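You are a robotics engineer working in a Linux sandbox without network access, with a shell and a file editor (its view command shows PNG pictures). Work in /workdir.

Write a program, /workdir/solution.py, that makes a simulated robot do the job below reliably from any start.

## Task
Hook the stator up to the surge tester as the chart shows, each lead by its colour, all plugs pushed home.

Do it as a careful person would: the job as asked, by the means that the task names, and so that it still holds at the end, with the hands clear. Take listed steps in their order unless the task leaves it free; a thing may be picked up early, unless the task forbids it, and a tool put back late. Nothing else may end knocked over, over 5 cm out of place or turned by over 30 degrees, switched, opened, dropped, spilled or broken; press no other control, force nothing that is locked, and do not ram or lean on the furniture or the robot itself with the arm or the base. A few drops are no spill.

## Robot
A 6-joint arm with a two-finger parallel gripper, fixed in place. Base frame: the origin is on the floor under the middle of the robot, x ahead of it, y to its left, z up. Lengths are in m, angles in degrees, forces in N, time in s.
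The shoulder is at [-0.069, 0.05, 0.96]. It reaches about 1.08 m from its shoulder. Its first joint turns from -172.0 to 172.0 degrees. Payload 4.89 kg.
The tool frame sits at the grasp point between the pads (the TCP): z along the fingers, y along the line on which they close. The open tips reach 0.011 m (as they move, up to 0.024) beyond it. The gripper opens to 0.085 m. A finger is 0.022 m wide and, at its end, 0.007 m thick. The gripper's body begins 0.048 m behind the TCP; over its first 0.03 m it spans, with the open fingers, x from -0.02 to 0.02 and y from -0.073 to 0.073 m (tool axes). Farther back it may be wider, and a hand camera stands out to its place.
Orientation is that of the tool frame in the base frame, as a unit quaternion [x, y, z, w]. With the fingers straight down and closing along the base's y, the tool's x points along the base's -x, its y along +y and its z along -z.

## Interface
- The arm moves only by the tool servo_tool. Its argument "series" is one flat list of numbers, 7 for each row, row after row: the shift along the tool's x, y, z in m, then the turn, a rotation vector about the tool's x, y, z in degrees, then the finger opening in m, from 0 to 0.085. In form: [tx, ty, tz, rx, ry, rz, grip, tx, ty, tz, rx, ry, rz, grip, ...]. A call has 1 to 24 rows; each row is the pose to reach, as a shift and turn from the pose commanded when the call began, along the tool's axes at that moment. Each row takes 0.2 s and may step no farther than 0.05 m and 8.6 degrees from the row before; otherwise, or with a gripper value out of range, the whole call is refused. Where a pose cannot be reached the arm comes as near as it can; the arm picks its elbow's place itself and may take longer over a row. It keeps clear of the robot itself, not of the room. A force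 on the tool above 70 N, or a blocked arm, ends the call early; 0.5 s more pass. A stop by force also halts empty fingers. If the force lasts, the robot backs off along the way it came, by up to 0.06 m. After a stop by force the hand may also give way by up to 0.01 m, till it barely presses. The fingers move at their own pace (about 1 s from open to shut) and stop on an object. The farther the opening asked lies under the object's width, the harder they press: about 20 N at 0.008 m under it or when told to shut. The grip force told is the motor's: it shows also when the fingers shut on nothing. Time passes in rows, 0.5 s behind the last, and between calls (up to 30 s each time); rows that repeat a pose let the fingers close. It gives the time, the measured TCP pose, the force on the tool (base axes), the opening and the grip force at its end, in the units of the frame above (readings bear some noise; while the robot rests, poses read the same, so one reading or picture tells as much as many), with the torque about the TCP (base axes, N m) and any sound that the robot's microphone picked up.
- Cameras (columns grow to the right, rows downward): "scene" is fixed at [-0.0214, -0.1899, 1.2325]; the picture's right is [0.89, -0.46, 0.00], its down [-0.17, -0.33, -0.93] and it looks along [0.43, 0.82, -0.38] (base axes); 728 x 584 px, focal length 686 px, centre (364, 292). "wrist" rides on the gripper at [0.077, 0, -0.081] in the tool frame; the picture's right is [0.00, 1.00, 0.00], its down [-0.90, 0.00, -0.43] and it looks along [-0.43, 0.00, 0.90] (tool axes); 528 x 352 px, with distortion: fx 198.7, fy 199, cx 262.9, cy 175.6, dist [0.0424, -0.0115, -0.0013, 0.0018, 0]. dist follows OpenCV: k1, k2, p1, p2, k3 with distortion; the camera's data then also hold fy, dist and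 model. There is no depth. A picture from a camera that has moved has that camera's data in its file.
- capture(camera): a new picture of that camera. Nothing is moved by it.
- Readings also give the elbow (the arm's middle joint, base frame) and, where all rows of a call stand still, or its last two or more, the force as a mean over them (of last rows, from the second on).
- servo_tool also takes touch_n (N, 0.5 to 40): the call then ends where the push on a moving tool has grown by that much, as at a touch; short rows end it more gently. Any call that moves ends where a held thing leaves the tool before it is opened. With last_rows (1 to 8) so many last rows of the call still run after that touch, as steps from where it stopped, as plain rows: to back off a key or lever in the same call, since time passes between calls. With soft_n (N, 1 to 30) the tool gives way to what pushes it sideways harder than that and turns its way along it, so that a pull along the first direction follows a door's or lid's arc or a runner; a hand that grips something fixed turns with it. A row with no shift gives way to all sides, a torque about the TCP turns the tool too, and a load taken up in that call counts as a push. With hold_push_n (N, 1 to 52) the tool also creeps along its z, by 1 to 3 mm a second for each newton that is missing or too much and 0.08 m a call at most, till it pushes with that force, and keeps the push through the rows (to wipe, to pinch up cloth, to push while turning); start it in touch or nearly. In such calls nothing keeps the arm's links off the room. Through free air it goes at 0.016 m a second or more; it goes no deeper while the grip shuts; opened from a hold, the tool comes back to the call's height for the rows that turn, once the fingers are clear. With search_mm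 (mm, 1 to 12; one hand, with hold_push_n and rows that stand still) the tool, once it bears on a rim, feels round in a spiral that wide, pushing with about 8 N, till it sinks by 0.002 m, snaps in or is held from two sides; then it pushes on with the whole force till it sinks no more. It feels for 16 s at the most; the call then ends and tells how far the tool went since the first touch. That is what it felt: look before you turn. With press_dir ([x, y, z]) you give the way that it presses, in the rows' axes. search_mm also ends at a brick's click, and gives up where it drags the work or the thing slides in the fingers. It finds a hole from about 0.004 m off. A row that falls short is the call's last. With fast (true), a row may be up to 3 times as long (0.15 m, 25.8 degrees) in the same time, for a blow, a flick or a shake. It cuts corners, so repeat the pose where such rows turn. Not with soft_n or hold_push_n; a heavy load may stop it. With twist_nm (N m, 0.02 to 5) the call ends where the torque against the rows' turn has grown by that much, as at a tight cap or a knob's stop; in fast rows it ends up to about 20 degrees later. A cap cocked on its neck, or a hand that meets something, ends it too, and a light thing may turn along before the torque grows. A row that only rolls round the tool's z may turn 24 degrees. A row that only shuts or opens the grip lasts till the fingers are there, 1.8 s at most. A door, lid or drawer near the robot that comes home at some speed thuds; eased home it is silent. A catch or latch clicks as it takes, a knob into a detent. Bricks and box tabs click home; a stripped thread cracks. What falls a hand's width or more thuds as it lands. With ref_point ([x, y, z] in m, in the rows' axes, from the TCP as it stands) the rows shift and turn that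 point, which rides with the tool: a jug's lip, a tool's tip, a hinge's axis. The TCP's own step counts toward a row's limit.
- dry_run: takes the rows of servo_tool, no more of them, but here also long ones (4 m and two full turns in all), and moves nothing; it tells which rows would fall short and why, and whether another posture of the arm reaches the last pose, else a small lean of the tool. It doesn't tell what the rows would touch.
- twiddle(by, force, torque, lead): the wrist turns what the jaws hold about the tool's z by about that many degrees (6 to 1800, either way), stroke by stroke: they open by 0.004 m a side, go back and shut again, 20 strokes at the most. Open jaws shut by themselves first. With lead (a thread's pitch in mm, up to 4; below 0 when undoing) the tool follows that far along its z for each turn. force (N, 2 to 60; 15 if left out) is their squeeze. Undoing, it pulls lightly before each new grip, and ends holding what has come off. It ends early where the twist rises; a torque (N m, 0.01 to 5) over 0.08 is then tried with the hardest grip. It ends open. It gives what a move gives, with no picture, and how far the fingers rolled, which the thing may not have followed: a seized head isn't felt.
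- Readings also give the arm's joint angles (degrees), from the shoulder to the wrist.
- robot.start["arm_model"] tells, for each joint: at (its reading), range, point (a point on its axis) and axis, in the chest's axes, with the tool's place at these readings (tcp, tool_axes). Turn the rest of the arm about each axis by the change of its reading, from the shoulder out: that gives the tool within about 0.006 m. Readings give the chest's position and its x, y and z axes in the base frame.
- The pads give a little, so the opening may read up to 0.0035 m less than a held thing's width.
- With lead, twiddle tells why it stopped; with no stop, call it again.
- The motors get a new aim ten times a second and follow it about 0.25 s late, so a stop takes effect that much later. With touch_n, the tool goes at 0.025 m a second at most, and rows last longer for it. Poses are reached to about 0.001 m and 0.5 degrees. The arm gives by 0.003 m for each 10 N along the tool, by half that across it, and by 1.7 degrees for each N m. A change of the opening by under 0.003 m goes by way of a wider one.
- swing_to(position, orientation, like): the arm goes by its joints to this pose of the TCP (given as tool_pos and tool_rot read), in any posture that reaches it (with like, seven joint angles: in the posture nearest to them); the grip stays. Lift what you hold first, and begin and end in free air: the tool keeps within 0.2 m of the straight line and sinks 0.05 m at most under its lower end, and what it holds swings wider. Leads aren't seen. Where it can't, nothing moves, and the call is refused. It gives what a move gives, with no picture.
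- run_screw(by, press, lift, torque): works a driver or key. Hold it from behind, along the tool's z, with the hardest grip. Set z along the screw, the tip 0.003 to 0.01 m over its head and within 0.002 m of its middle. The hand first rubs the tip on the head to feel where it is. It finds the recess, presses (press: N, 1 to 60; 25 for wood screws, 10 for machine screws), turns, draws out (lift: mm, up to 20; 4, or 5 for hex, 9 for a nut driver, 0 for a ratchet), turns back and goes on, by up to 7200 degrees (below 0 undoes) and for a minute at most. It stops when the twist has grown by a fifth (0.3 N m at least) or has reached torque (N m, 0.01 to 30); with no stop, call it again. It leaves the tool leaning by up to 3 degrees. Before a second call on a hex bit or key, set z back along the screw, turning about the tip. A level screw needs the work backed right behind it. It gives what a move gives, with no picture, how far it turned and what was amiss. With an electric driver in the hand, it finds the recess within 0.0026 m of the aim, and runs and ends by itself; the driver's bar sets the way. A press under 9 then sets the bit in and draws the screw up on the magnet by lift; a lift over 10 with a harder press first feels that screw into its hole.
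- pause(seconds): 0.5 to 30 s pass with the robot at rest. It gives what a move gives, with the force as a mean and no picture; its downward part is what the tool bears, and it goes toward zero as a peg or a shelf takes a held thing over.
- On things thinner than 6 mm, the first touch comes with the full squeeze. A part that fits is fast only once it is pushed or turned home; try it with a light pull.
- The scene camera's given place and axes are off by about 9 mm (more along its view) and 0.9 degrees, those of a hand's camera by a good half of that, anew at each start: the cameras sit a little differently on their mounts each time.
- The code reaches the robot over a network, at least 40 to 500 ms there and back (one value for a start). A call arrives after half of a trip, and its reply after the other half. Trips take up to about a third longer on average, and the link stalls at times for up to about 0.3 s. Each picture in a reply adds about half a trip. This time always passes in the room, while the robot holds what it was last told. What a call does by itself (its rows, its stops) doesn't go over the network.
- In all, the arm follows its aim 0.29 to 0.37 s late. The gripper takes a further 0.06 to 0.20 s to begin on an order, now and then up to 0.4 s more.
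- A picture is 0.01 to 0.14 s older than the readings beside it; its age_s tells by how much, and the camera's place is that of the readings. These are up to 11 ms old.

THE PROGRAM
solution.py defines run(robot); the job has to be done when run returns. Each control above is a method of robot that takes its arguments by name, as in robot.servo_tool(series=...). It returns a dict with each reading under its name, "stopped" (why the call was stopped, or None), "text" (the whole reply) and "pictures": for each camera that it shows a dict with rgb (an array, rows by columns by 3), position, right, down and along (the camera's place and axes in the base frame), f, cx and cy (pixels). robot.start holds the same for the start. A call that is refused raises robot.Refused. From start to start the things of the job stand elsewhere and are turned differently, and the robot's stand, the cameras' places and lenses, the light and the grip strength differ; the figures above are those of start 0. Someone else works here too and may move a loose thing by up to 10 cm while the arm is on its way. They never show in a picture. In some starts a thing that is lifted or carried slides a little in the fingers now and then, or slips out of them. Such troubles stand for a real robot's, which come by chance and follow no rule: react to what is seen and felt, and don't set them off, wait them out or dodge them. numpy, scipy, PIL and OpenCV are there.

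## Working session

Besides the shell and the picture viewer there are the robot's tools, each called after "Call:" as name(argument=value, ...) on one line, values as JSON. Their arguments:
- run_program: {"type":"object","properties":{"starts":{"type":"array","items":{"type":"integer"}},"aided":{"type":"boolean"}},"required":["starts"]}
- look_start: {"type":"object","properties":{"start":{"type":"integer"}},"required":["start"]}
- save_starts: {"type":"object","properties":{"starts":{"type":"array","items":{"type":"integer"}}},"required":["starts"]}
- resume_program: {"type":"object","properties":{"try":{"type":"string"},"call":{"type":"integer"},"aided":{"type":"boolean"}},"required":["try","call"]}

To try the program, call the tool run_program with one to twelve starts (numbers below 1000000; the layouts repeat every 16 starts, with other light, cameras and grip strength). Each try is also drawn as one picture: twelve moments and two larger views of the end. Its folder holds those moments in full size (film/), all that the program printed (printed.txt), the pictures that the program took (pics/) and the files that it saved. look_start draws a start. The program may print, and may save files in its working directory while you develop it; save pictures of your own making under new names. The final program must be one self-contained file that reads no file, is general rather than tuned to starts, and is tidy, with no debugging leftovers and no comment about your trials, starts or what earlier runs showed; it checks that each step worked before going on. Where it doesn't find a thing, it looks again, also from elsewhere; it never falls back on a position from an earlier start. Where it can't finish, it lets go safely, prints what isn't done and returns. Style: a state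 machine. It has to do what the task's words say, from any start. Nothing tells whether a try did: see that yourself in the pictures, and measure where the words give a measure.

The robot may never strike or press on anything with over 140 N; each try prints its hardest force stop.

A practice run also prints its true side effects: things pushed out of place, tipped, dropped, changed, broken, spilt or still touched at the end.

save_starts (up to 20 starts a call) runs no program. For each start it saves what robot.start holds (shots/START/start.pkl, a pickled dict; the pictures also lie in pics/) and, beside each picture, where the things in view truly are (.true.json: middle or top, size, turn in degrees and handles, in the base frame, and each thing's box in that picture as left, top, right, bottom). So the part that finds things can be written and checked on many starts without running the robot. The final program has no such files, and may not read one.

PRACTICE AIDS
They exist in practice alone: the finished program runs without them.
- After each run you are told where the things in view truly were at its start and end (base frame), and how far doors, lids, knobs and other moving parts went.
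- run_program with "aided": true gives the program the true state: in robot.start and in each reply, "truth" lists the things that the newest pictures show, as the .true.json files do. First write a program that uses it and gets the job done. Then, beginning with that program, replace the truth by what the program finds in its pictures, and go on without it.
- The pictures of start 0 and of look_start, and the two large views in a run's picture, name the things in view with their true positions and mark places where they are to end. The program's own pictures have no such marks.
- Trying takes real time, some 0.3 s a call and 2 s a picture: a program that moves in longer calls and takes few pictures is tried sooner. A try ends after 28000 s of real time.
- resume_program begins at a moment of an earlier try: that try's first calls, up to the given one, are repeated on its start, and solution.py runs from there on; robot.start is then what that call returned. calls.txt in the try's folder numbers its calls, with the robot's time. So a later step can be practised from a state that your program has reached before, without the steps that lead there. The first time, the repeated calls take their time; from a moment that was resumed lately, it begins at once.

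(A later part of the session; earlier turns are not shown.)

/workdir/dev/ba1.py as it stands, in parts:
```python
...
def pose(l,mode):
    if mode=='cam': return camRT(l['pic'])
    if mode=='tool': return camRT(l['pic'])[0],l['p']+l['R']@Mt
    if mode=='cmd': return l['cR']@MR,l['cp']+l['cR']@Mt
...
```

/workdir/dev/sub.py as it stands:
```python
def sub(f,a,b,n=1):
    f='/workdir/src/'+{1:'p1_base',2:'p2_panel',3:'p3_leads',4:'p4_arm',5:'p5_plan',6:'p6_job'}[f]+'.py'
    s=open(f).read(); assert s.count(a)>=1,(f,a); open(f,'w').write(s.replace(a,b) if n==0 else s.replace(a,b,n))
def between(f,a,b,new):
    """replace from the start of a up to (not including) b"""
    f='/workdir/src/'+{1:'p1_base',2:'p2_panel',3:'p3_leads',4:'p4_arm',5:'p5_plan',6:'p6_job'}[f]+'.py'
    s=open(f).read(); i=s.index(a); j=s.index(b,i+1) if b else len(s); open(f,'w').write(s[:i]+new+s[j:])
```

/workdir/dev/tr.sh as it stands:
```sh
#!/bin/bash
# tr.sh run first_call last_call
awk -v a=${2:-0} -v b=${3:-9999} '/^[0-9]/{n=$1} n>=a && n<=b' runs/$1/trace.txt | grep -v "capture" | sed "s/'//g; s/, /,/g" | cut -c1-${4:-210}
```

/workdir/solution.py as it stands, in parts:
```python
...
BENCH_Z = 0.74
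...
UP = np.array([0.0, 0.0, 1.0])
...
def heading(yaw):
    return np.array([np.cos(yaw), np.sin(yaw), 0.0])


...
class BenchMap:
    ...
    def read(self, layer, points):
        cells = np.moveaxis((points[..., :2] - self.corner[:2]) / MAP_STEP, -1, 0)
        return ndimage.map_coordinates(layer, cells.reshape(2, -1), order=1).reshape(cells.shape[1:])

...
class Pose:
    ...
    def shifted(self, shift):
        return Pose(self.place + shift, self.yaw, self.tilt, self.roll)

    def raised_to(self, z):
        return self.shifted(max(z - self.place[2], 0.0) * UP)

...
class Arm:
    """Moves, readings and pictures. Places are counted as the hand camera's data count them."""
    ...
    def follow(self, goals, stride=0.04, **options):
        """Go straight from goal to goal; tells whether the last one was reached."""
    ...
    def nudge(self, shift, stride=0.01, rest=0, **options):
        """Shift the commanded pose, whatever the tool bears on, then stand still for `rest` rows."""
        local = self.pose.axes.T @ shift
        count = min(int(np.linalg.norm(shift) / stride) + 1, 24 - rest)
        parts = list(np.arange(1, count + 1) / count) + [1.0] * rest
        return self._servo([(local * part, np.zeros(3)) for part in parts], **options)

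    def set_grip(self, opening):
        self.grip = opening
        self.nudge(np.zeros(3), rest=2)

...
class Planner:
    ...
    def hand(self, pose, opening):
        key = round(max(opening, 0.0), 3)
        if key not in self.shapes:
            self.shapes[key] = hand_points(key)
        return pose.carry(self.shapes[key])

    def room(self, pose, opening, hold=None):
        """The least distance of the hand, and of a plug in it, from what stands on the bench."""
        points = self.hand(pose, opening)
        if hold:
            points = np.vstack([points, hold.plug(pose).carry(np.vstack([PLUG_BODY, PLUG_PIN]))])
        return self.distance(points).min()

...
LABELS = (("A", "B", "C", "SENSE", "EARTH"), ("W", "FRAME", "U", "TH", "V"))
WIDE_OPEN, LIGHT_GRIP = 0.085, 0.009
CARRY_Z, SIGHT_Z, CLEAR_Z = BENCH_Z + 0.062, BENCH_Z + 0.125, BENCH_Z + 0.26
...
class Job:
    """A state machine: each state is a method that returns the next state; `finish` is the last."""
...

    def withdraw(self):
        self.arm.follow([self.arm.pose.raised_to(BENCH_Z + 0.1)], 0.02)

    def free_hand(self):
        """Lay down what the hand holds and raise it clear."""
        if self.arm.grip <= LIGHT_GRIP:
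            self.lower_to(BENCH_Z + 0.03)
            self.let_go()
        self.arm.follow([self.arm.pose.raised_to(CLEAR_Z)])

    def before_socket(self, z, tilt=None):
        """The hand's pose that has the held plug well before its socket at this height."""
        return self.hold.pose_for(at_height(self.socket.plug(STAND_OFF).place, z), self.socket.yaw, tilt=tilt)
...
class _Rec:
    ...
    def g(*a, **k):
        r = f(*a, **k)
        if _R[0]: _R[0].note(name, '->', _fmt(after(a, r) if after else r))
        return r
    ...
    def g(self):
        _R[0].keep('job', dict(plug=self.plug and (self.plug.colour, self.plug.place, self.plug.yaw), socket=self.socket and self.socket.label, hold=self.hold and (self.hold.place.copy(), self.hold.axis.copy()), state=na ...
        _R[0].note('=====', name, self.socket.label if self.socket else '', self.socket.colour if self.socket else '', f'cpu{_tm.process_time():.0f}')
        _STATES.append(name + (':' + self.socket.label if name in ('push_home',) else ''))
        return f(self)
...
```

View /workdir/tmp/m.png

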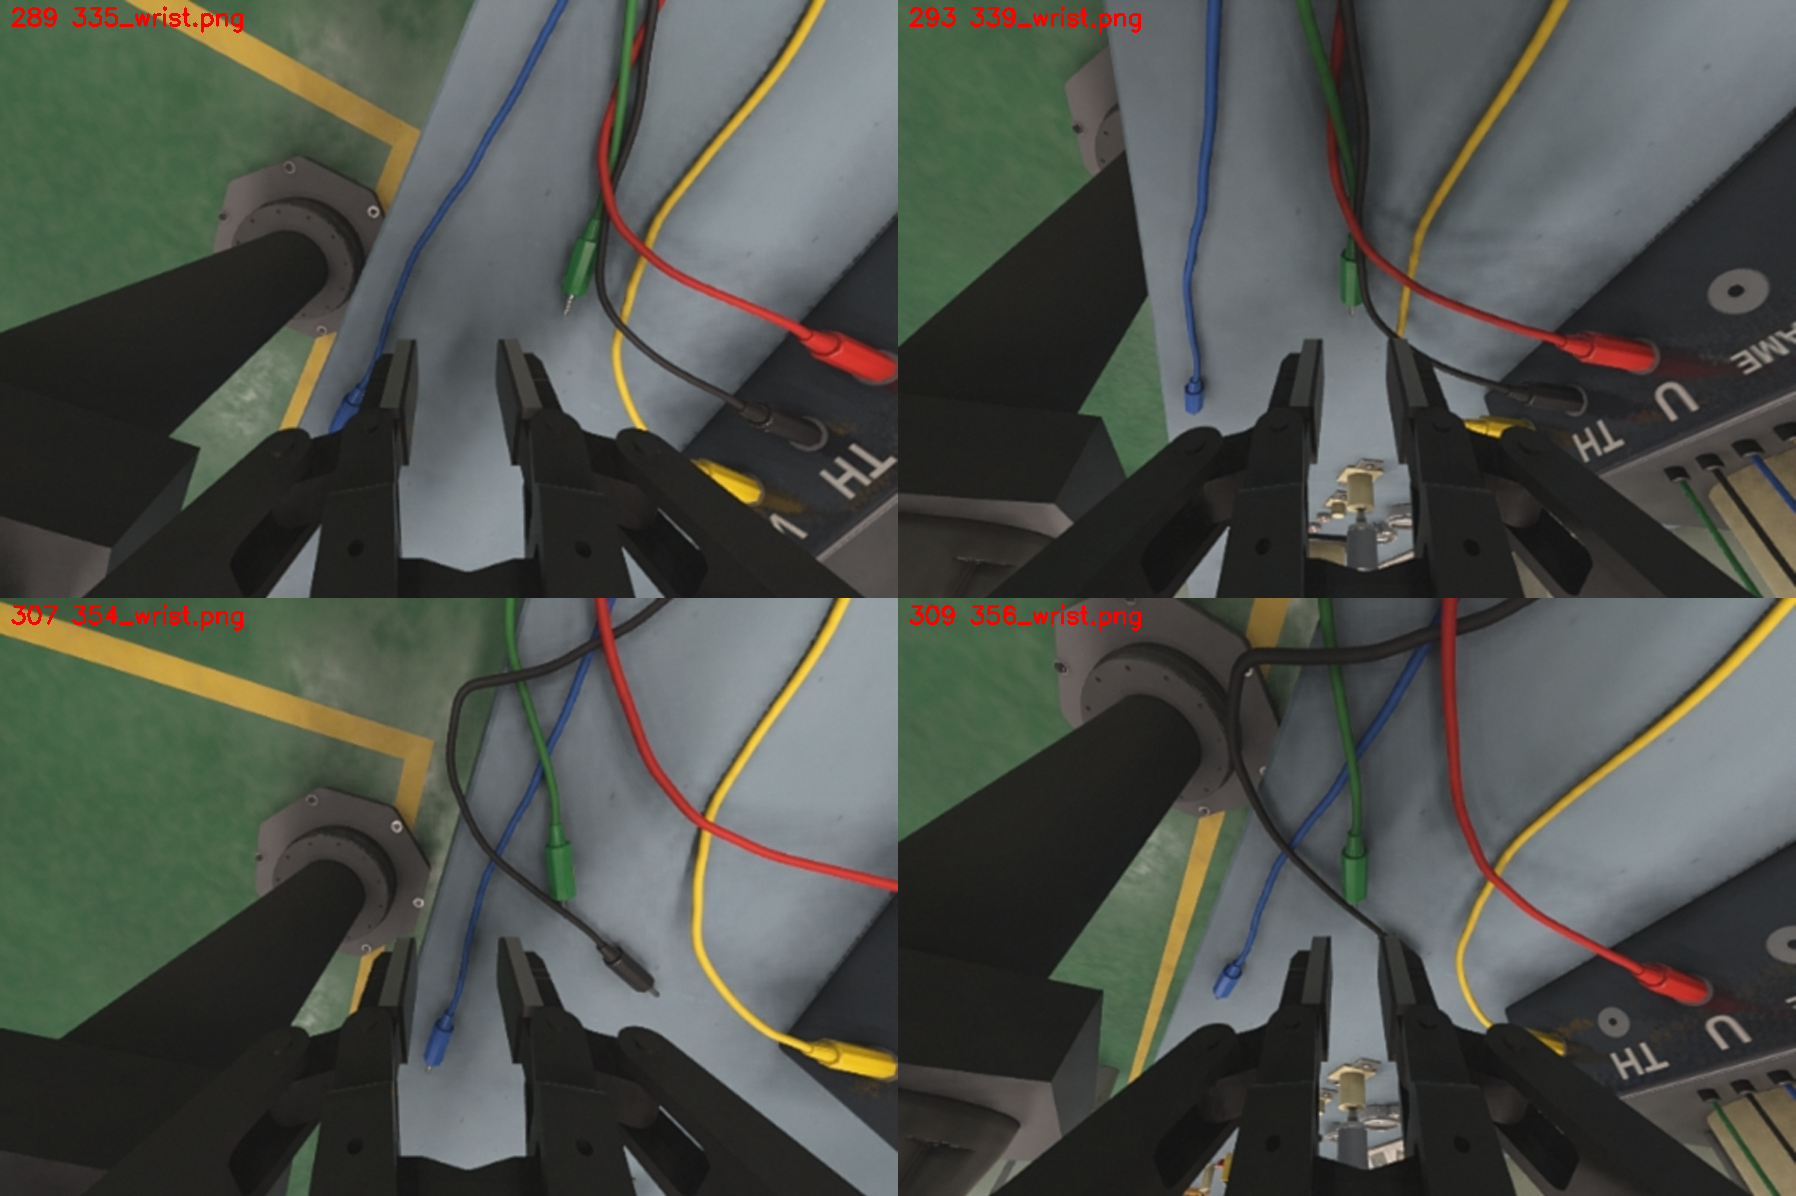

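```bash
cd /workdir && sed -n 336,358p runs/034_start194/calls.txt | cut -c1-200; cat dev/build.sh; cat dev/hooks.py | head -60; cat dev/log.py
```

```text
336 737.8 s servo_tool
337 741.8 s servo_tool
338 742.1 s capture
339 744.0 s servo_tool
340 745.7 s servo_tool
341 749.9 s servo_tool
342 750.3 s capture
343 752.6 s servo_tool
344 754.3 s servo_tool
345 756.5 s servo_tool
346 757.6 s servo_tool
347 759.5 s servo_tool
348 761.3 s servo_tool
349 774.4 s servo_tool
350 774.7 s capture
351 778.2 s servo_tool
352 778.4 s capture
353 782.8 s servo_tool
354 783.9 s servo_tool
355 785.9 s servo_tool
356 795.1 s servo_tool
357 797.0 s servo_tool
358 799.0 s servo_tool
#!/bin/bash
cd /workdir; cat src/p*.py dev/hooks.py dev/log.py "$@" > solution.py; python3 -c "import ast;ast.parse(open('solution.py').read())" && python3 -c "exec(open('solution.py').read())"


# ======== development hooks
import pickle as _pk, time as _tm
class _Rec:
    def __init__(s, robot):
        s._r = robot; s.start = robot.start; s.Refused = robot.Refused; s.n = 0
        s.f = open('trace.txt', 'w'); s.p = open('calls.pkl', 'wb')
        _pk.dump((0, 'start', {}, {k: v for k, v in robot.start.items() if k != 'pictures'}), s.p)
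    def note(s, *a):
        s.f.write('# ' + ' '.join(str(np.round(x, 4).tolist()) if isinstance(x, (np.ndarray, float)) else str(x) for x in a) + '\n'); s.f.flush()
    def keep(s, name, obj):
        _pk.dump((s.n, 'keep', name, obj), s.p); s.p.flush()
    def __getattr__(s, name):
        def call(**kw):
            d = getattr(s._r, name)(**kw); s.n += 1
            _pk.dump((s.n, name, kw, {k: v for k, v in d.items() if k != 'pictures'}), s.p); s.p.flush()
            if 'tool_pos' in d:
                o = {k: (np.round(v, 2).tolist() if k == 'press_dir' else v) for k, v in kw.items() if k != 'series'}
                known = ('text','truth','pictures','tool_pos','tool_rot','elbow','chest position','chest axes','time_s','joint angles','stops so far',"joints allow a turn about the tool's z of",'force','mean force','wrist_torque','grip_width','grip_force')
                e = {k: str(v)[:(60 if k == 'stopped' else 200)] for k, v in d.items() if k not in known and v is not None and not k.startswith('stopped in')}
                s.f.write(f"{s.n} t{d['time_s']} r{len(kw.get('series', []))//7} {o or ''} p{d['tool_pos']} F{np.round(d.get('mean force', d['force']),1).tolist()} w{d['grip_width']} g{d['grip_force']} {e or ''}\n")
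            else: s.f.write(f"{s.n} {name} {kw.get('camera','')}\n")
            s.f.flush()
            return d
        return call


# ======== development logging
def _fmt(x):
    if isinstance(x, Plug): return f'{x.colour}@{np.round(x.place,4).tolist()} y{np.degrees(x.yaw):.1f} p{np.degrees(x.pitch):.1f}' + (f' c{len(x.cable)}' if x.cable is not None else '')
    if isinstance(x, Hold): return f'hold{np.round(x.place*1000,1).tolist()} y{np.degrees(np.arcsin(x.axis[1])):.1f} t{np.degrees(np.arctan2(x.axis[2],-x.axis[0])):.1f}'
    if isinstance(x, Pose): return f'P{np.round(x.place,4).tolist()} y{np.degrees(x.yaw):.0f} t{np.degrees(x.tilt):.0f}'
    if isinstance(x, Pinch): return f'pinch {_fmt(x.pose)} w{x.opening*1000:.0f} cr{x.crowding:.2f}'
    if isinstance(x, (list, tuple)): return '[' + ', '.join(map(_fmt, x)) + ']'
    if isinstance(x, (np.ndarray, float)): return str(np.round(x, 4).tolist())
    return getattr(x, '__name__', None) or str(x)
_R = [None]; _STATES = []
def _wrap(owner, name, after=None):
    f = owner[name] if isinstance(owner, dict) else getattr(owner, name, None)
    if f is None: return
    def g(*a, **k):
        r = f(*a, **k)
        if _R[0]: _R[0].note(name, '->', _fmt(after(a, r) if after else r))
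        return r
    g.__name__ = name
    owner.__setitem__(name, g) if isinstance(owner, dict) else setattr(owner, name, g)
for _n in ("grip_lightly", "touch_down", 'loose_plugs', 'haul'): _wrap(Job, _n)
_wrap(Job, 'replace_plug', lambda a, r: a[1])
for _n in ('grasp', 'hook', 'cable_pinch', 'free_spot', 'way_round', 'roll_at', 'peel'): _wrap(Planner, _n)
_wrap(globals(), 'fit_seated_plug', lambda a, r: (a[1].colour,) + r)
_wrap(Job, 'press', lambda a, r: (r, a[0].hold, Hold(a[0].socket.plug(), a[0].arm.pose)))
_wrap(Hold, 'refit', lambda a, r: (a[0],) + r)
_wrap(Panel, 'is_in_place')
_wrap(globals(), 'fit_lying_plug', None) if 0 else 0
_wrap(Panel, 'fit', lambda a, r: (a[0].name, len(a[1]), r, a[0].pose))
def _state(name):
    f = getattr(Job, name)
    def g(self):
        _R[0].keep('job', dict(plug=self.plug and (self.plug.colour, self.plug.place, self.plug.yaw), socket=self.socket and self.socket.label, hold=self.hold and (self.hold.place.copy(), self.hold.axis.copy()), state=name, mount=self.arm.mount, offset=self.arm.offset, poses=[p.pose for p in self.panels], seated=[s.label for s in self.seated]))
        _R[0].note('=====', name, self.socket.label if self.socket else '', self.socket.colour if self.socket else '', f'cpu{_tm.process_time():.0f}')
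        _STATES.append(name + (':' + self.socket.label if name in ('push_home',) else ''))
        return f(self)
    g.__name__ = name
    setattr(Job, name, g)
import inspect as _ins, re as _re
for _n in 'find_bench look_around find_panels measure_panels read_chart scan choose inspect draw_out grasp tow fetch free_lead peel carry sight_socket postpone release aim push_home put_down lost free_fingers start_over give_back back_off reseat check finish'.split():
    if hasattr(Job, _n): _state(_n)
def run(robot):
    _R[0] = _Rec(robot); job = _JOB(_R[0])
    try: job.run()
    finally:
        usual = 'find_bench find_panels measure_panels read_chart choose grasp carry aim finish push_home sight_socket release'.split()
        from collections import Counter
        print(len(job.seated), 'seated;', dict(Counter(s for s in _STATES if s.split(':')[0] not in usual)), 'pushes', sum(s.startswith('push') for s in _STATES), 'last', _STATES[-1])
_JOB = Job
_wrap(Job, 'judge', lambda a, r: (a[1].label, a[2]))
_wrap(BenchMap, 'front_edge'); _wrap(BenchMap, 'clutter', lambda a, r: len(r))
_CAP = [2500]
_choose = Job.choose
def choose(self):
    return _choose(self) if self.arm.reply['time_s'] < _CAP[0] else self.finish
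Job.choose = choose
```

```bash
cd /workdir && awk '$2>655 && $2<684' runs/034_start194/calls.txt; head -3 runs/034_start194/calls.txt
cp solution.py tmp/solution_dev034.py
cat src/p*.py > solution.py; cat >> solution.py <<'E'


def run(robot):
    arm = Arm(robot)
    arm.grip = 0.022
    def say(what): print(what, np.round(arm.pose.place, 4), np.round(arm.force, 1), arm.opening, arm.reply["grip_force"], arm.reply.get("heard"))
    say("start")
    arm.nudge(np.zeros(3), rest=4); say("rest")
    robot.capture(camera="wrist"); robot.capture(camera="scene")
    arm.set_grip(0.05); say("open 50")
    robot.capture(camera="wrist"); robot.capture(camera="scene")
    arm.set_grip(0.085); say("open 85")
    robot.capture(camera="wrist"); robot.capture(camera="scene")
    arm.nudge(0.06 * UP, rest=2); say("up")
    robot.capture(camera="wrist"); robot.capture(camera="scene")
E
```

```text
294 655.4 s servo_tool
295 657.1 s servo_tool
296 659.3 s servo_tool
297 660.4 s servo_tool
298 661.5 s servo_tool
299 663.4 s servo_tool
300 666.9 s servo_tool
301 669.2 s servo_tool
302 671.0 s servo_tool
303 672.7 s servo_tool
304 674.0 s servo_tool
305 675.5 s servo_tool
306 679.5 s servo_tool
307 679.8 s capture
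308 682.0 s servo_tool
309 682.3 s capture
1 3.1 s servo_tool
2 4.3 s servo_tool
3 4.5 s capture
```

Call:
resume_program(try="034_start194", call=303)

```text
start 194: the program crashed; ended at 673 s after 0 calls; force stops 0; side effects: sv black lead is still touched; picture: runs/035_start194/film.png
truly, at the start (base frame, m): red test lead middle [0.306, 0.515, 0.743]; red test plug middle [0.297, 0.769, 0.746], turned 18.0 degrees; red test plug middle [0.305, 0.259, 0.746], turned 6.0 degrees; yellow test lead middle [0.367, 0.51, 0.743]; yellow test plug middle [0.367, 0.768, 0.746], turned 2.0 degrees; yellow test plug middle [0.367, 0.252, 0.746], turned 177.0 degrees; blue test lead middle [0.243, 0.463, 0.743]; blue test plug middle [0.245, 0.721, 0.746], turned 2.0 degrees; blue test plug middle [0.24, 0.205, 0.746], turned 156.0 degrees; black test lead middle [0.428, 0.465, 0.743]; black test plug middle [0.428, 0.722, 0.746], turned -4.0 degrees; black test plug middle [0.442, 0.209, 0.746], turned -178.0 degrees; green test lead middle [0.265, 0.593, 0.743]; green test plug middle [0.257, 0.85, 0.746], turned 6.0 degrees; green test plug middle [0.311, 0.347, 0.746], turned -153.0 degrees; stator contact block middle [0.533, 0.374, 0.833], turned -87.0 degrees
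truly, at the end (base frame, m): red test lead middle [0.288, 0.508, 0.762]; red test plug middle [0.425, 0.369, 0.78], turned 131.0 degrees; yellow test lead middle [0.359, 0.479, 0.756]; yellow test plug middle [0.462, 0.671, 0.78], turned -85.0 degrees; yellow test plug middle [0.429, 0.289, 0.78], turned -92.0 degrees; blue test lead middle [0.243, 0.463, 0.743]; blue test plug middle [0.245, 0.721, 0.747], turned 11.0 degrees; blue test plug middle [0.24, 0.205, 0.746], turned 119.0 degrees; black test lead middle [0.337, 0.437, 0.783]; black test plug middle [0.467, 0.592, 0.78], turned -84.0 degrees; black test plug middle [0.427, 0.329, 0.781], turned 64.0 degrees; green test lead middle [0.302, 0.514, 0.752]; green test plug middle [0.469, 0.552, 0.78], turned -86.0 degrees; green test plug middle [0.275, 0.335, 0.747], turned 13.0 degrees; stator contact block middle [0.532, 0.374, 0.831], turned -87.0 degrees; small rotor middle [0.41, 0.075, 0.807], turned -90.0 degrees
Traceback (most recent call last):
  File "solution.py", line 2009, in run
    arm = Arm(robot)
  File "solution.py", line 847, in __init__
    self.offset = robot.start["pictures"]["wrist"]["position"] - self.pose.carry(CAMERA_MOUNT)
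                  ~~~~~~~~~~~~~~~~~~~~~~~^^^^^^^^^
KeyError: 'wrist'
```

```bash
cd /workdir && cat > tmp/exp.py <<'E'


def run(robot):
    pics = robot.capture(camera="wrist")
    start = dict(robot.start); start["pictures"] = pics["pictures"]
    start.setdefault("arm_model", None)
    robot.start = start
    arm = Arm(robot)
    arm.grip = 0.022
    def say(what): print(what, np.round(arm.pose.place, 4), np.round(arm.force, 1), arm.opening, arm.reply["grip_force"], arm.reply.get("heard"))
    say("start")
    arm.nudge(np.zeros(3), rest=4); say("rest")
    robot.capture(camera="scene")
    arm.set_grip(0.05); say("open 50")
    robot.capture(camera="wrist")
    arm.set_grip(0.085); say("open 85")
    robot.capture(camera="wrist")
    arm.nudge(0.06 * UP, rest=2); say("up")
    robot.capture(camera="wrist")
E
cat src/p*.py tmp/exp.py > solution.py
```

```text
(no output)
```

Call:
resume_program(try="034_start194", call=303)

```text
start 194: the program ran to its end; ended at 684 s after 9 calls; force stops 0; side effects: none; picture: runs/036_start194/film.png
truly, at the start (base frame, m): red test lead middle [0.306, 0.515, 0.743]; red test plug middle [0.297, 0.769, 0.746], turned 18.0 degrees; red test plug middle [0.305, 0.259, 0.746], turned 6.0 degrees; yellow test lead middle [0.367, 0.51, 0.743]; yellow test plug middle [0.367, 0.768, 0.746], turned 2.0 degrees; yellow test plug middle [0.367, 0.252, 0.746], turned 177.0 degrees; blue test lead middle [0.243, 0.463, 0.743]; blue test plug middle [0.245, 0.721, 0.746], turned 2.0 degrees; blue test plug middle [0.24, 0.205, 0.746], turned 156.0 degrees; black test lead middle [0.428, 0.465, 0.743]; black test plug middle [0.428, 0.722, 0.746], turned -4.0 degrees; black test plug middle [0.442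, 0.209, 0.746], turned -178.0 degrees; green test lead middle [0.265, 0.593, 0.743]; green test plug middle [0.257, 0.85, 0.746], turned 6.0 degrees; green test plug middle [0.311, 0.347, 0.746], turned -153.0 degrees; stator contact block middle [0.533, 0.374, 0.833], turned -87.0 degrees
truly, at the end (base frame, m): red test lead middle [0.288, 0.506, 0.75]; red test plug middle [0.298, 0.744, 0.747], turned -11.0 degrees; red test plug middle [0.425, 0.369, 0.78], turned 128.0 degrees; yellow test lead middle [0.359, 0.479, 0.756]; yellow test plug middle [0.462, 0.671, 0.78], turned -85.0 degrees; yellow test plug middle [0.429, 0.289, 0.78], turned -92.0 degrees; blue test lead middle [0.242, 0.463, 0.743]; blue test plug middle [0.245, 0.721, 0.747], turned 13.0 degrees; blue test plug middle [0.24, 0.205, 0.746], turned 151.0 degrees; black test lead middle [0.337, 0.438, 0.757]; black test plug middle [0.467, 0.592, 0.78], turned -84.0 degrees; black test plug middle [0.427, 0.329, 0.78], turned 87.0 degrees; green test lead middle [0.301, 0.515, 0.752]; green test plug middle [0.469, 0.552, 0.78], turned -87.0 degrees; green test plug middle [0.275, 0.335, 0.747], turned 14.0 degrees; stator contact block middle [0.532, 0.374, 0.831], turned -87.0 degrees
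start [0.2736 0.3454 0.8399] [ 3.1 -0.3 -1.5] 0.0227 0.8 None
rest [0.2732 0.3454 0.839 ] [ 2.3  0.  -1.2] 0.0224 1.2 None
open 50 [0.2725 0.3457 0.84  ] [ 0.4  0.1 -0.2] 0.0504 0.1 None
open 85 [0.2725 0.3457 0.8401] [ 0.  -0.2  0.1] 0.0849 0.1 None
up [0.2741 0.3453 0.8994] [-0.2  0.1  0.3] 0.0849 0.0 None
```

```bash
cd /workdir && ls runs/036_start194/pics/*.png; dev/py - <<'E'
import glob, cv2, numpy as np
fs = sorted(f for f in glob.glob('runs/036_start194/pics/*.png'))
ims=[]
for f in fs[-5:]:
    im = cv2.imread(f)
    if 'scene' in f: continue
    im = cv2.resize(im, None, fx=1.6, fy=1.6, interpolation=cv2.INTER_CUBIC)
    cv2.putText(im, f.split('/')[-1], (10,25), 0, 0.8, (0,0,255), 2); ims.append(im)
while len(ims)%2: ims.append(ims[0]*0)
cv2.imwrite('tmp/m.png', np.vstack([np.hstack(ims[i:i+2]) for i in range(0,len(ims),2)]))
E
```

```text
runs/036_start194/pics/353_wrist.png
runs/036_start194/pics/355_scene.png
runs/036_start194/pics/357_wrist.png
runs/036_start194/pics/359_wrist.png
runs/036_start194/pics/361_wrist.png
```

View /workdir/tmp/m.png

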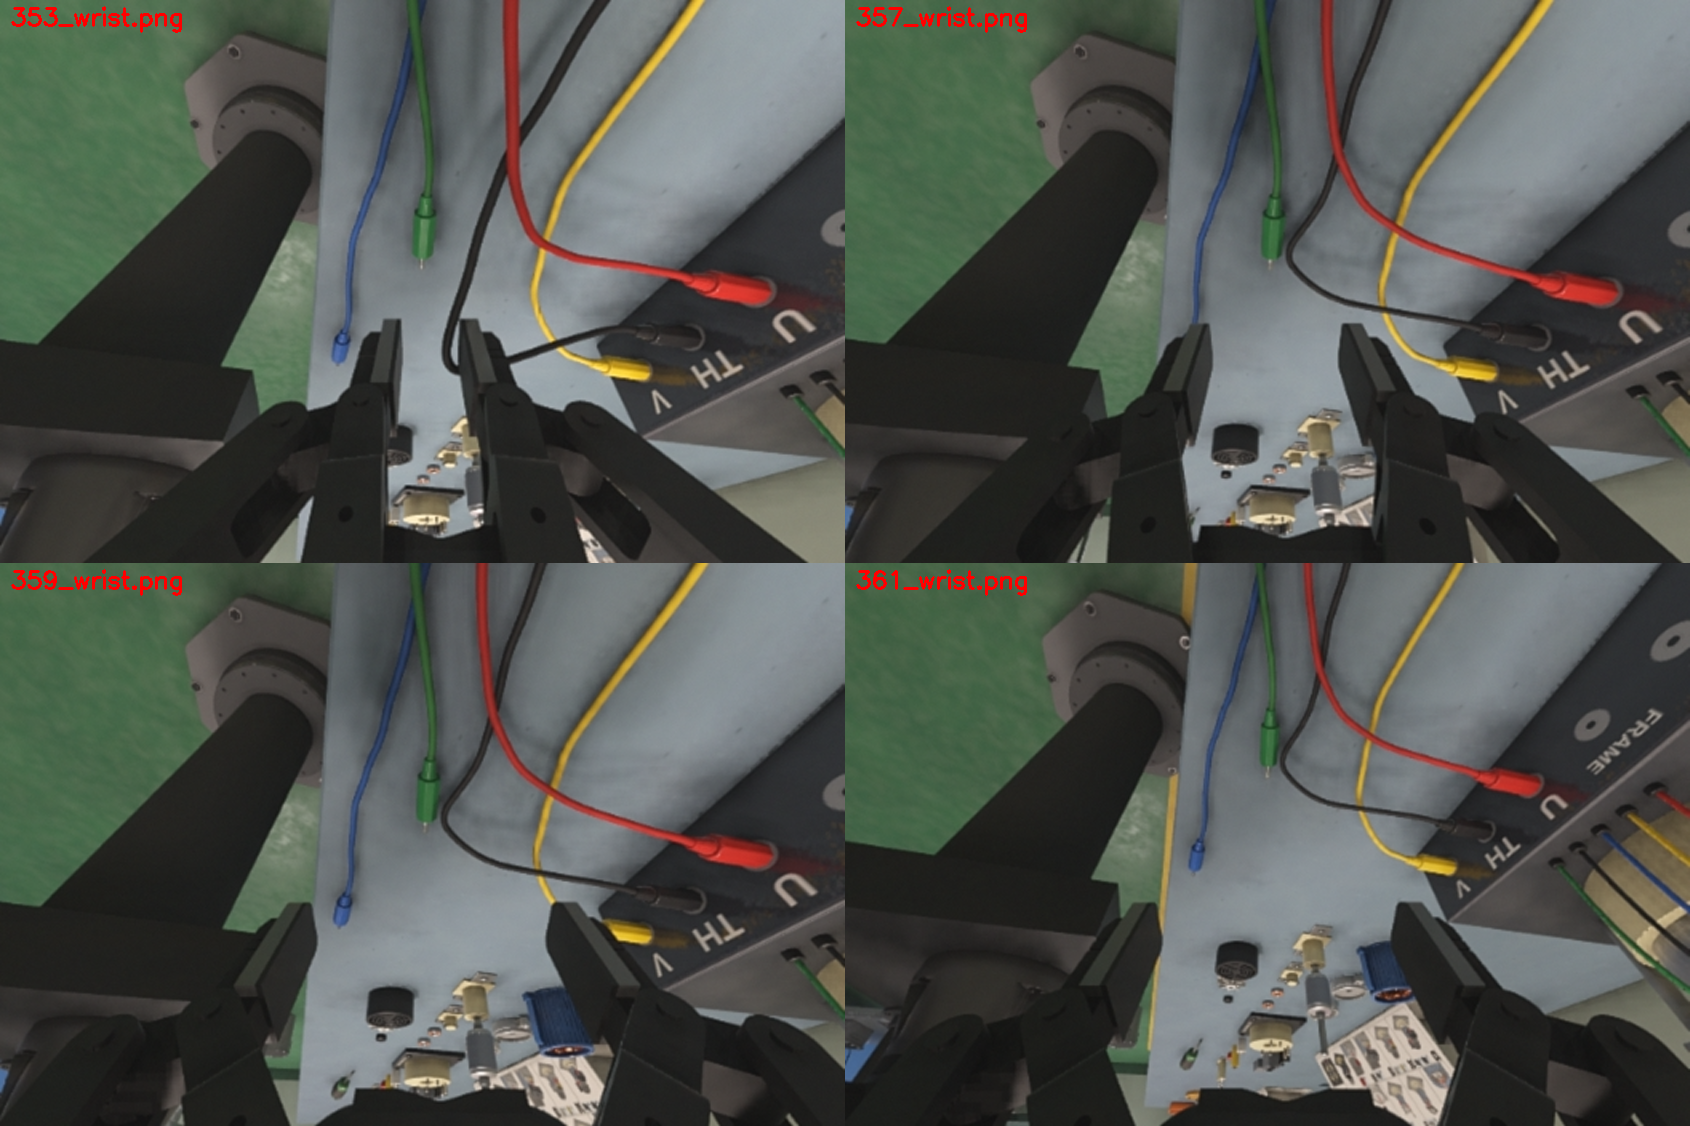

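```bash
cd /workdir && cp tmp/solution_dev034.py solution.py && python3 - <<'E'
import re, glob, numpy as np
vals=[]; big=[]
for run in sorted(glob.glob('runs/0[23][0-9]_start*')):
    if int(run[5:8])<20: continue
    try: lines=open(run+'/trace.txt').read().split('\n')
    except: continue
    state=''
    for l in lines:
        if l.startswith('# ====='): state=' '.join(l.split()[2:5])
        m=re.match(r"(\d+) t\S+ r(\d+) (.*?)p\[([^\]]+)\] F\[([^\]]+)\] w(\S+) g(\S+)(.*)", l)
        if not m: continue
        p=np.array(eval(m[4])); F=np.array(eval(m[5])); w=float(m[6]); g=float(m[7])
        if p[2]>0.82 and (w>0.0155 or w<0.001):
            n=np.linalg.norm(F); vals.append(n)
            if n>1.95: big.append((run[5:],m[1],state,F.tolist(),w,g,m[8][:40]))
vals=np.array(vals); print(len(vals), np.percentile(vals,[50,90,99,99.9]), (vals>1.5).mean(), (vals>1.8).mean())
for b in big: print(*b)
E
grep -l "pop" runs/0[23]*/trace.txt
```

```text
10204 [0.78102497 1.25698051 1.71455526 2.15070061] 0.03498627989023912 0.006468051744413956
021_start49 1 find_panels cpu1 [-0.9, -1.0, -1.6] 0.0852 0.1  
021_start49 314 put_down TH black [1.5, -4.4, -3.5] 0.0215 0.0  
021_start57 148 release B yellow [0.1, 0.5, -1.9] 0.0215 0.1  
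021_start59 366 grasp TH black [0.1, -0.7, -2.0] 0.0243 0.1  
021_start60 26 inspect FRAME green [1.4, -1.1, 1.3] 0.0306 0.0  
021_start60 346 inspect TH black [0.3, 0.5, -2.0] 0.0304 0.0  
022_start68 86 inspect V yellow [1.5, -0.9, 0.9] 0.0296 0.0  
024_start81 212 release V yellow [-1.4, 1.5, 0.3] 0.0222 0.0  
024_start86 417 grasp U red [1.6, 1.3, 0.1] 0.0237 0.1  
024_start94 388 check C blue [1.8, 0.2, 0.8] 0.0851 0.0  
025_start106 94 scan cpu18 [-1.1, 0.4, -1.7] 0.0847 0.1  
025_start106 176 grasp W blue [1.9, 0.1, -0.8] 0.0298 0.1  
025_start97 539 check A red [1.1, 1.3, 1.4] 0.0218 0.0  
026_start137 240 grasp W blue [0.8, 1.7, -0.9] 0.0296 0.0  
027_start140 8 measure_panels cpu2 [1.9, -0.6, 0.7] 0.0852 0.0  
027_start140 359 scan TH black [2.0, 0.6, -0.9] 0.0853 0.0  
027_start154 17 scan cpu4 [-0.4, 0.7, -2.0] 0.0853 0.1  
028_start140 8 measure_panels cpu2 [1.9, -0.6, 0.6] 0.0852 0.0  
028_start163 2 find_panels cpu1 [0.2, -0.9, -1.9] 0.0853 0.1  
028_start164 420 inspect C blue [-1.6, 1.4, 0.1] 0.0305 0.1  
033_start167 640 grasp W blue [1.5, 1.7, 0.3] 0.024 0.1  
033_start177 144 scan cpu29 [1.2, 1.7, 1.2] 0.0852 0.0  
033_start181 259 inspect B yellow [1.3, -0.5, -1.4] 0.0853 0.2  
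033_start186 275 inspect SENSE black [-1.6, -1.4, 0.1] 0.0296 0.0  
034_start193 336 put_down TH black [3.0, 0.5, -4.1] 0.0218 1.2  
034_start194 303 put_down FRAME green [2.4, -0.2, -0.9] 0.0228 1.3  
034_start194 304 inspect FRAME green [2.7, 0.8, -2.5] 0.0225 0.9  
034_start197 193 put_down FRAME green [0.3, 1.5, 1.6] 0.0219 0.1  
034_start197 500 check TH black [0.5, -1.5, -1.2] 0.085 0.1  
034_start203 225 grasp A red [-1.8, 0.6, 0.6] 0.0295 0.0  
runs/034_start194/trace.txt
```

```bash
cd /workdir && dev/tr.sh 034_start193 326 341 150; echo; dev/tr.sh 021_start49 308 318 150; echo;  dev/tr.sh 034_start197 186 197 150; sed -n 1,110p src/p5_plan.py
```

```text
# grasp -> pinch P[0.178,-0.6894,0.7668] y335 t20 w17 cr1.42
327 t645.6 r2 {touch_n: 4} p[0.1779,-0.6879,0.7882] F[-0.5,0.0,0.1] w0.0175 g0.0 
328 t647.4 r4 {touch_n: 3} p[0.1779,-0.6882,0.7712] F[-0.8,0.7,-0.2] w0.0175 g0.0 
329 t649.4 r8 {touch_n: 2} p[0.1775,-0.6878,0.7664] F[0.9,0.3,0.0] w0.0175 g0.1 {stopped: stopped in row 7: the force on the tool changed by as much a
330 t650.3 r1  p[0.1774,-0.6877,0.7674] F[0.6,0.2,0.0] w0.0175 g0.1 
# touch_down -> -0.0002
331 t651.2 r1  p[0.1772,-0.688,0.7713] F[0.7,-0.1,0.3] w0.0175 g0.0 
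332 t652.7 r3  p[0.1772,-0.688,0.7715] F[-0.0,0.0,-0.1] w0.0132 g21.0 
# grip_lightly -> 0.004
# ===== put_down TH black cpu49
# free_spot -> black@[0.1708,-0.7525,0.7465] y-24.7 p0.0
# way_round -> [P[0.1613,-0.7481,0.7917] y-25 t20]
333 t657.1 r6 {touch_n: 4} p[0.1629,-0.7435,0.7913] F[2.2,0.6,-1.3] w0.0132 g21.0 {stopped: stopped in row 6: the force on the tool changed by as much
334 t659.2 r7 {touch_n: 2.5} p[0.1623,-0.7437,0.7714] F[0.9,0.2,0.1] w0.0132 g20.6 
# replace_plug -> black@[0.172,-0.7494,0.7465] y-24.7 p0.0
335 t660.6 r3  p[0.1623,-0.7437,0.7715] F[0.4,0.0,0.1] w0.0218 g0.1 
336 t662.1 r4  p[0.1647,-0.7427,0.8388] F[3.0,0.5,-4.1] w0.0218 g1.2 
# ===== inspect TH black cpu50
337 t663.2 r2  p[0.1628,-0.7431,0.9002] F[-0.3,0.0,0.0] w0.0218 g0.0 
338 t664.7 r4  p[0.2153,-0.7022,0.9002] F[0.4,-0.2,-0.9] w0.03 g0.1 
339 t668.5 r2 {touch_n: 8} p[0.2173,-0.7019,0.8237] F[0.1,1.2,0.5] w0.03 g0.2 
# loose_plugs -> [black@[0.1736,-0.7487,0.7465] y332.0 p-0.0 c74]
# replace_plug -> black@[0.1736,-0.7487,0.7465] y332.0 p-0.0 c74
# grasp -> pinch P[0.1649,-0.7441,0.7668] y332 t20 w20 cr0.04
# ===== grasp TH black cpu50
341 t670.3 r2  p[0.2164,-0.7028,0.899] F[-0.6,-0.4,0.2] w0.03 g0.1 

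308 t596.2 r3  p[0.1904,-0.6828,0.7673] F[-0.1,0.1,0.3] w0.0126 g42.6 
# ===== carry TH black cpu41
# way_round -> [P[0.2188,-0.6484,0.8832] y-43 t31]
309 t601.9 r7 {touch_n: 4} p[0.2133,-0.6573,0.8705] F[-0.2,-0.8,-1.4] w0.0126 g43.6 {stopped: stopped in row 7: the force on the tool changed by as mu
# ===== give_back TH black cpu41
# ===== put_down TH black cpu41
# free_spot -> black@[0.222,-0.6653,0.7465] y-44.8 p0.0
# way_round -> [P[0.2127,-0.6561,0.8702] y-45 t20]
311 t603.6 r3 {touch_n: 4} p[0.2129,-0.657,0.8714] F[-0.2,-0.2,-2.0] w0.0126 g43.0 
312 t609.5 r24 {touch_n: 2.5} p[0.2123,-0.6573,0.7674] F[1.0,-0.3,-0.2] w0.0126 g42.7 {stopped: stopped in row 24: the force on the tool changed by as
# replace_plug -> black@[0.219,-0.6632,0.7465] y-44.5 p0.0
313 t611.2 r3  p[0.2122,-0.6573,0.7674] F[-0.1,-0.1,0.1] w0.0215 g0.0 
314 t612.7 r4  p[0.2144,-0.6578,0.8375] F[1.5,-4.4,-3.5] w0.0215 g0.0 
# ===== find_panels TH black cpu41
315 t613.9 r2  p[0.213,-0.6566,0.9031] F[-0.2,0.6,0.7] w0.0215 g0.0 
316 t615.7 r5  p[0.3008,-0.5043,0.9929] F[-0.2,0.8,0.0] w0.0852 g0.1 
# fit -> [tester,10,True,[0.53,-0.5563,0.7799,-0.7803,-0.0004]]
# fit -> [stator,8,True,[0.3279,-0.6965,0.7821,-0.7579,0.0016]]
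# ===== scan TH black cpu44
318 t621.0 r6  p[0.2036,-0.6204,0.9595] F[0.5,0.0,-0.7] w0.0852 g0.0 

186 t399.8 r8 {touch_n: 2} p[0.202,-0.7547,0.7667] F[-0.2,-1.1,0.4] w0.0195 g0.3 {stopped: stopped in row 8: the force on the tool changed by as much 
187 t400.8 r1  p[0.2021,-0.7547,0.7668] F[0.4,-0.1,0.6] w0.0195 g0.0 
# touch_down -> -0.0005
188 t401.7 r1  p[0.2015,-0.7554,0.7707] F[-1.1,1.4,0.0] w0.0195 g0.1 
189 t404.0 r3  p[0.2015,-0.7556,0.7709] F[-0.2,-0.2,-0.0] w0.0128 g10.4 
# grip_lightly -> 0.004
# ===== put_down FRAME green cpu16
# free_spot -> green@[0.2579,-0.7328,0.7465] y-132.4 p0.0
# way_round -> [P[0.2671,-0.729,0.7905] y-132 t20]
190 t408.5 r6 {touch_n: 4} p[0.2671,-0.729,0.7901] F[0.2,-1.3,0.0] w0.0128 g10.4 
191 t410.7 r7 {touch_n: 2.5} p[0.2668,-0.7292,0.7726] F[-0.8,-1.1,0.5] w0.0128 g11.0 
# replace_plug -> green@[0.2611,-0.7368,0.7465] y-132.6 p0.0
192 t412.3 r3  p[0.2667,-0.7293,0.7728] F[-1.0,-0.6,0.6] w0.0219 g0.1 
193 t413.9 r4  p[0.2658,-0.7277,0.8407] F[0.3,1.5,1.6] w0.0219 g0.1 
# ===== inspect FRAME green cpu16
194 t415.0 r2  p[0.2658,-0.7283,0.8999] F[-0.8,0.4,0.2] w0.0219 g0.0 
195 t416.6 r4  p[0.2024,-0.7118,0.9] F[0.5,-0.3,0.2] w0.0304 g0.1 
196 t420.4 r2 {touch_n: 8} p[0.2011,-0.7104,0.8251] F[0.1,0.0,0.4] w0.0304 g0.0 
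# loose_plugs -> [green@[0.2468,-0.7343,0.7465] y186.5 p-0.0 c25]
# replace_plug -> green@[0.2468,-0.7343,0.7465] y186.5 p-0.0 c25
# grasp -> pinch P[0.2564,-0.732,0.7668] y194 t20 w20 cr3.78
# ===== tow FRAME green cpu16


# ---------------------------------------------------------------- where the hand may go

FINGER_HALF_WIDTH, FINGER_THICKNESS = 0.011, 0.008
STAND_OFF, RELEASE = 0.085, 0.022
CLUTTER_TOP = BENCH_Z + 0.14


def patch(alongs, asides):
    """A level grid of offsets, given in millimetres."""
    return np.array([(along, aside, 0.0) for along in alongs for aside in asides]) * 0.001


def laid(offsets, place, yaw):
    return offsets @ np.array([heading(yaw), left_of(yaw), UP]) + place


def tips_on_bench(place, yaw, tilt):
    """The pose that has the middle of the nearly shut finger tips over a place and their rear edge on the bench."""
    tip = tip_reach(2 * BODY_RADIUS)
    height = BENCH_Z + tip * np.cos(tilt) + FINGER_HALF_WIDTH * abs(np.sin(tilt))
    return Pose(at_height(place, height) - tip * np.sin(tilt) * heading(yaw), yaw, tilt)


class Pinch:
    """A pose with the finger tips on the bench, the opening to come down with, and what lies under the fingers."""

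    def __init__(self, pose, opening, crowding):
        self.pose, self.opening, self.crowding = pose, opening, crowding
        self.stroke, self.way, self.most_pull = 0.0, [], 0.0


class Planner:
    """Knows the boxes, the seated plugs and the clutter, and picks poses and ways that keep clear of them."""

    def __init__(self, arm, panels, seated):
        self.arm, self.panels, self.seated = arm, panels, seated
        self.shapes = {}
        self.edge = self.clutter = None

    @property
    def front(self):
        """The point on the bench between the two faces."""
        return at_height(np.mean([panel.pose[:3] for panel in self.panels], 0), BENCH_Z)

    @property
    def yaw(self):
        """The yaw that faces both boxes."""
        across = self.panels[0].pose[:3] - self.panels[1].pose[:3]
        yaw = np.arctan2(-across[0], across[1])
        return yaw if np.cos(yaw - self.panels[0].yaw) > 0 else wrap(yaw + np.pi)

    def box_distance(self, points):
        return np.min([panel.distance(points) for panel in self.panels], 0)

    def is_raised(self, panel):
        """Whether a box stands on something."""
        lowest = min(other.pose[2] for other in self.panels)
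        return panel.pose[2] > min(BENCH_Z + SOCKET_HEIGHT + 0.001, lowest + 0.0013)

    def edge_distance(self, points):
        """How far points lie within the bench's front edge."""
        inward, offset = self.edge or (heading(self.yaw), self.front @ heading(self.yaw) - 0.4)
        return points @ inward - offset

    def distance(self, points):
        """How far points are from the boxes, the seated plugs and the clutter."""
        distance = self.box_distance(points)
        if self.clutter:
            beside = self.clutter.query(points[..., :2], distance_upper_bound=0.08)[0]
            distance = np.minimum(distance, np.hypot(beside, np.maximum(points[..., 2] - CLUTTER_TOP, 0.0)))
        for socket in self.seated:
            offsets, out = points - socket.place, -heading(socket.yaw)
            beside = offsets - np.clip(offsets @ out, 0, 0.042)[..., None] * out
            distance = np.minimum(distance, np.linalg.norm(beside, axis=-1) - BODY_RADIUS)
        return distance

    def hand(self, pose, opening):
        key = round(max(opening, 0.0), 3)
        if key not in self.shapes:
            self.shapes[key] = hand_points(key)
        return pose.carry(self.shapes[key])

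    def room(self, pose, opening, hold=None):
        """The least distance of the hand, and of a plug in it, from what stands on the bench."""
        points = self.hand(pose, opening)
        if hold:
            points = np.vstack([points, hold.plug(pose).carry(np.vstack([PLUG_BODY, PLUG_PIN]))])
        return self.distance(points).min()

    def room_above(self, pose, opening):
        """The room on the way down to a pose."""
        return min(self.room(pose.shifted(rise * UP), opening) for rise in (0.0, 0.012, 0.025, 0.05))

    def way_is_clear(self, poses, opening, margin, hold=None):
        """Whether straight moves through these poses keep the margin, or what the two ends leave of it."""
        margin = min(margin, *(self.room(pose, opening, hold) - 0.002 for pose in (poses[0], poses[-1])))
        return all(self.room(step, opening, hold) > margin
                   for start, goal in zip(poses, poses[1:]) for step in self.arm.steps(start, goal, 0.015))

    def within_reach(self, pose):
        """The pose, brought as far toward the robot as it takes for the arm to reach it."""
        inward = -heading(np.arctan2(pose.place[1], pose.place[0]))
        return next(filter(self.arm.reaches, (pose.shifted(back * inward) for back in np.arange(0, 0.2, 0.02))), pose)

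    def way_over(self, start, goal, opening):
        """Poses that take the empty hand up, across and down to a goal."""
        near = np.linalg.norm((goal.place - start.place)[:2]) < 0.06 and abs(wrap(goal.yaw - start.yaw)) < rad(30)
        for height in ([0.0] if near else []) + [0.16, 0.19, 0.25, 0.3]:
```

```bash
cd /workdir && cp -r src tmp/src_034 && dev/py - <<'E'
from sub import sub
sub(6, '''    def withdraw(self):
        self.arm.follow([self.arm.pose.raised_to(BENCH_Z + 0.1)], 0.02)
''', '''    def withdraw(self):
        """Raise the empty hand. A cable that comes up taut round a finger is given slack till it drops off."""
        arm = self.arm
        arm.follow([arm.pose.raised_to(BENCH_Z + 0.1)], 0.02)
        for _ in range(3):
            arm.nudge(np.zeros(3), rest=3)
            slack = arm.pose.shifted(0.02 * heading(np.arctan2(arm.force[1], arm.force[0])))
            if np.linalg.norm(arm.force) < 1.2 or self.plan.room(slack, HALF_OPEN) < 0.005:
                break
            arm.follow([slack], 0.01, touch_n=4)
            arm.set_grip(HALF_OPEN)
''')
sub(6, "WIDE_OPEN, LIGHT_GRIP = 0.085, 0.009", "WIDE_OPEN, HALF_OPEN, LIGHT_GRIP = 0.085, 0.05, 0.009")
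E
cat > tmp/exp.py <<'E'


def run(robot):
    pics = robot.capture(camera="wrist")
    start = dict(robot.start); start["pictures"] = pics["pictures"]
    robot.start = start
    job = Job(robot); arm = job.arm
    job.plan.room = lambda *a: 1.0
    arm.grip = 0.022
    read = arm._read
    def told(reply):
        read(reply); print(np.round(arm.pose.place, 4), np.round(arm.force, 1), arm.opening, reply["grip_force"], reply.get("heard"), bool(reply["stopped"]))
    arm._read = told
    job.withdraw()
    robot.capture(camera="wrist")
    arm.nudge(0.06 * UP, rest=2)
E
cat src/p*.py tmp/exp.py > solution.py; awk '$2>659 && $2<663' runs/034_start193/calls.txt
```

```text
334 659.2 s servo_tool
335 660.6 s servo_tool
336 662.1 s servo_tool
```

Call:
resume_program(try="034_start194", call=302)

```text
start 194: the program ran to its end; ended at 684 s after 8 calls; force stops 0; side effects: none; picture: runs/037_start194/film.png
truly, at the start (base frame, m): red test lead middle [0.306, 0.515, 0.743]; red test plug middle [0.297, 0.769, 0.746], turned 18.0 degrees; red test plug middle [0.305, 0.259, 0.746], turned 6.0 degrees; yellow test lead middle [0.367, 0.51, 0.743]; yellow test plug middle [0.367, 0.768, 0.746], turned 2.0 degrees; yellow test plug middle [0.367, 0.252, 0.746], turned 177.0 degrees; blue test lead middle [0.243, 0.463, 0.743]; blue test plug middle [0.245, 0.721, 0.746], turned 2.0 degrees; blue test plug middle [0.24, 0.205, 0.746], turned 156.0 degrees; black test lead middle [0.428, 0.465, 0.743]; black test plug middle [0.428, 0.722, 0.746], turned -4.0 degrees; black test plug middle [0.442, 0.209, 0.746], turned -178.0 degrees; green test lead middle [0.265, 0.593, 0.743]; green test plug middle [0.257, 0.85, 0.746], turned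 6.0 degrees; green test plug middle [0.311, 0.347, 0.746], turned -153.0 degrees; stator contact block middle [0.533, 0.374, 0.833], turned -87.0 degrees
truly, at the end (base frame, m): red test lead middle [0.288, 0.506, 0.75]; red test plug middle [0.298, 0.744, 0.747], turned -11.0 degrees; red test plug middle [0.425, 0.369, 0.78], turned 129.0 degrees; yellow test lead middle [0.359, 0.48, 0.756]; yellow test plug middle [0.429, 0.289, 0.78], turned -92.0 degrees; blue test lead middle [0.242, 0.463, 0.743]; blue test plug middle [0.245, 0.721, 0.747], turned 13.0 degrees; blue test plug middle [0.24, 0.205, 0.746], turned 118.0 degrees; black test lead middle [0.337, 0.438, 0.757]; black test plug middle [0.467, 0.592, 0.78], turned -84.0 degrees; black test plug middle [0.427, 0.329, 0.78], turned 87.0 degrees; green test lead middle [0.301, 0.515, 0.752]; green test plug middle [0.469, 0.552, 0.78], turned -87.0 degrees; green test plug middle [0.275, 0.335, 0.747], turned 14.0 degrees; stator contact block middle [0.532, 0.374, 0.831], turned -87.0 degrees; small rotor middle [0.41, 0.075, 0.807], turned -90.0 degrees
[0.2733 0.3451 0.84  ] [ 3.3 -0.3 -1.5] 0.0228 1.5 None False
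[0.2729 0.3448 0.8394] [ 2.1  0.1 -1.2] 0.0225 0.2 None False
[0.2935 0.3469 0.8391] [-0.5  0.  -0.7] 0.022 0.1 None False
[0.2935 0.3468 0.8391] [-0.  -0.1  0.1] 0.0499 0.1 None False
[0.2935 0.3468 0.8391] [ 0. -0. -0.] 0.0499 0.1 None False
[0.2931 0.3463 0.8996] [-0.1 -0.1 -0.1] 0.0499 0.0 None False
```

Call:
resume_program(try="034_start193", call=335)

```text
start 193: the program ran to its end; ended at 671 s after 8 calls; force stops 0; side effects: none; picture: runs/038_start193/film.png
truly, at the start (base frame, m): red test lead middle [0.312, -0.536, 0.743]; red test plug middle [0.494, -0.353, 0.746], turned -42.0 degrees; red test plug middle [0.129, -0.718, 0.746], turned -40.0 degrees; yellow test lead middle [0.327, -0.688, 0.743]; yellow test plug middle [0.468, -0.472, 0.746], turned -39.0 degrees; yellow test plug middle [0.195, -0.91, 0.746], turned 148.0 degrees; blue test lead middle [0.264, -0.526, 0.743]; blue test plug middle [0.439, -0.337, 0.746], turned -41.0 degrees; blue test plug middle [0.087, -0.714, 0.746], turned 128.0 degrees; black test lead middle [0.387, -0.695, 0.743]; black test plug middle [0.521, -0.474, 0.746], turned -29.0 degrees; black test plug middle [0.253, -0.915, 0.746], turned 0.0 degrees; green test lead middle [0.361, -0.534, 0.743]; green test plug middle [0.541, -0.349, 0.746], turned -42.0 degrees; green test plug middle [0.18, -0.718, 0.746], turned 123.0 degrees
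truly, at the end (base frame, m): red test lead middle [0.311, -0.533, 0.743]; red test plug middle [0.129, -0.716, 0.747], turned -39.0 degrees; yellow test lead middle [0.246, -0.637, 0.756]; yellow test plug middle [0.425, -0.489, 0.747], turned -88.0 degrees; yellow test plug middle [0.263, -0.747, 0.78], turned 47.0 degrees; blue test lead middle [0.261, -0.522, 0.743]; blue test plug middle [0.087, -0.713, 0.747], turned 129.0 degrees; black test lead middle [0.265, -0.601, 0.748]; black test plug middle [0.432, -0.447, 0.747], turned -64.0 degrees; black test plug middle [0.175, -0.747, 0.748], turned -115.0 degrees; green test lead middle [0.35, -0.54, 0.753]; green test plug middle [0.509, -0.365, 0.747], turned -40.0 degrees; green test plug middle [0.345, -0.659, 0.78], turned -129.0 degrees; small rotor middle [0.095, -0.909, 0.807], turned -135.0 degrees; stator contact block middle [0.396, -0.762, 0.831], turned -133.0 degrees; stator frame middle [0.169, -0.983, 0.77], turned -135.0 degrees
[ 0.1648 -0.7439  0.8382] [ 3.2  0.9 -2.8] 0.0219 0.5 None False
[ 0.1646 -0.744   0.8385] [ 3.3  1.1 -2.8] 0.0219 0.9 None False
[ 0.1829 -0.7383  0.8395] [-0.7  0.   0.2] 0.0219 0.1 None False
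[ 0.1828 -0.7383  0.8396] [-0.   0.4  0.1] 0.0502 0.0 None False
[ 0.1828 -0.7383  0.8395] [-0.  0. -0.] 0.0502 0.1 None False
[ 0.1824 -0.7384  0.8994] [0.2 0.2 0.3] 0.0502 0.0 None False
```

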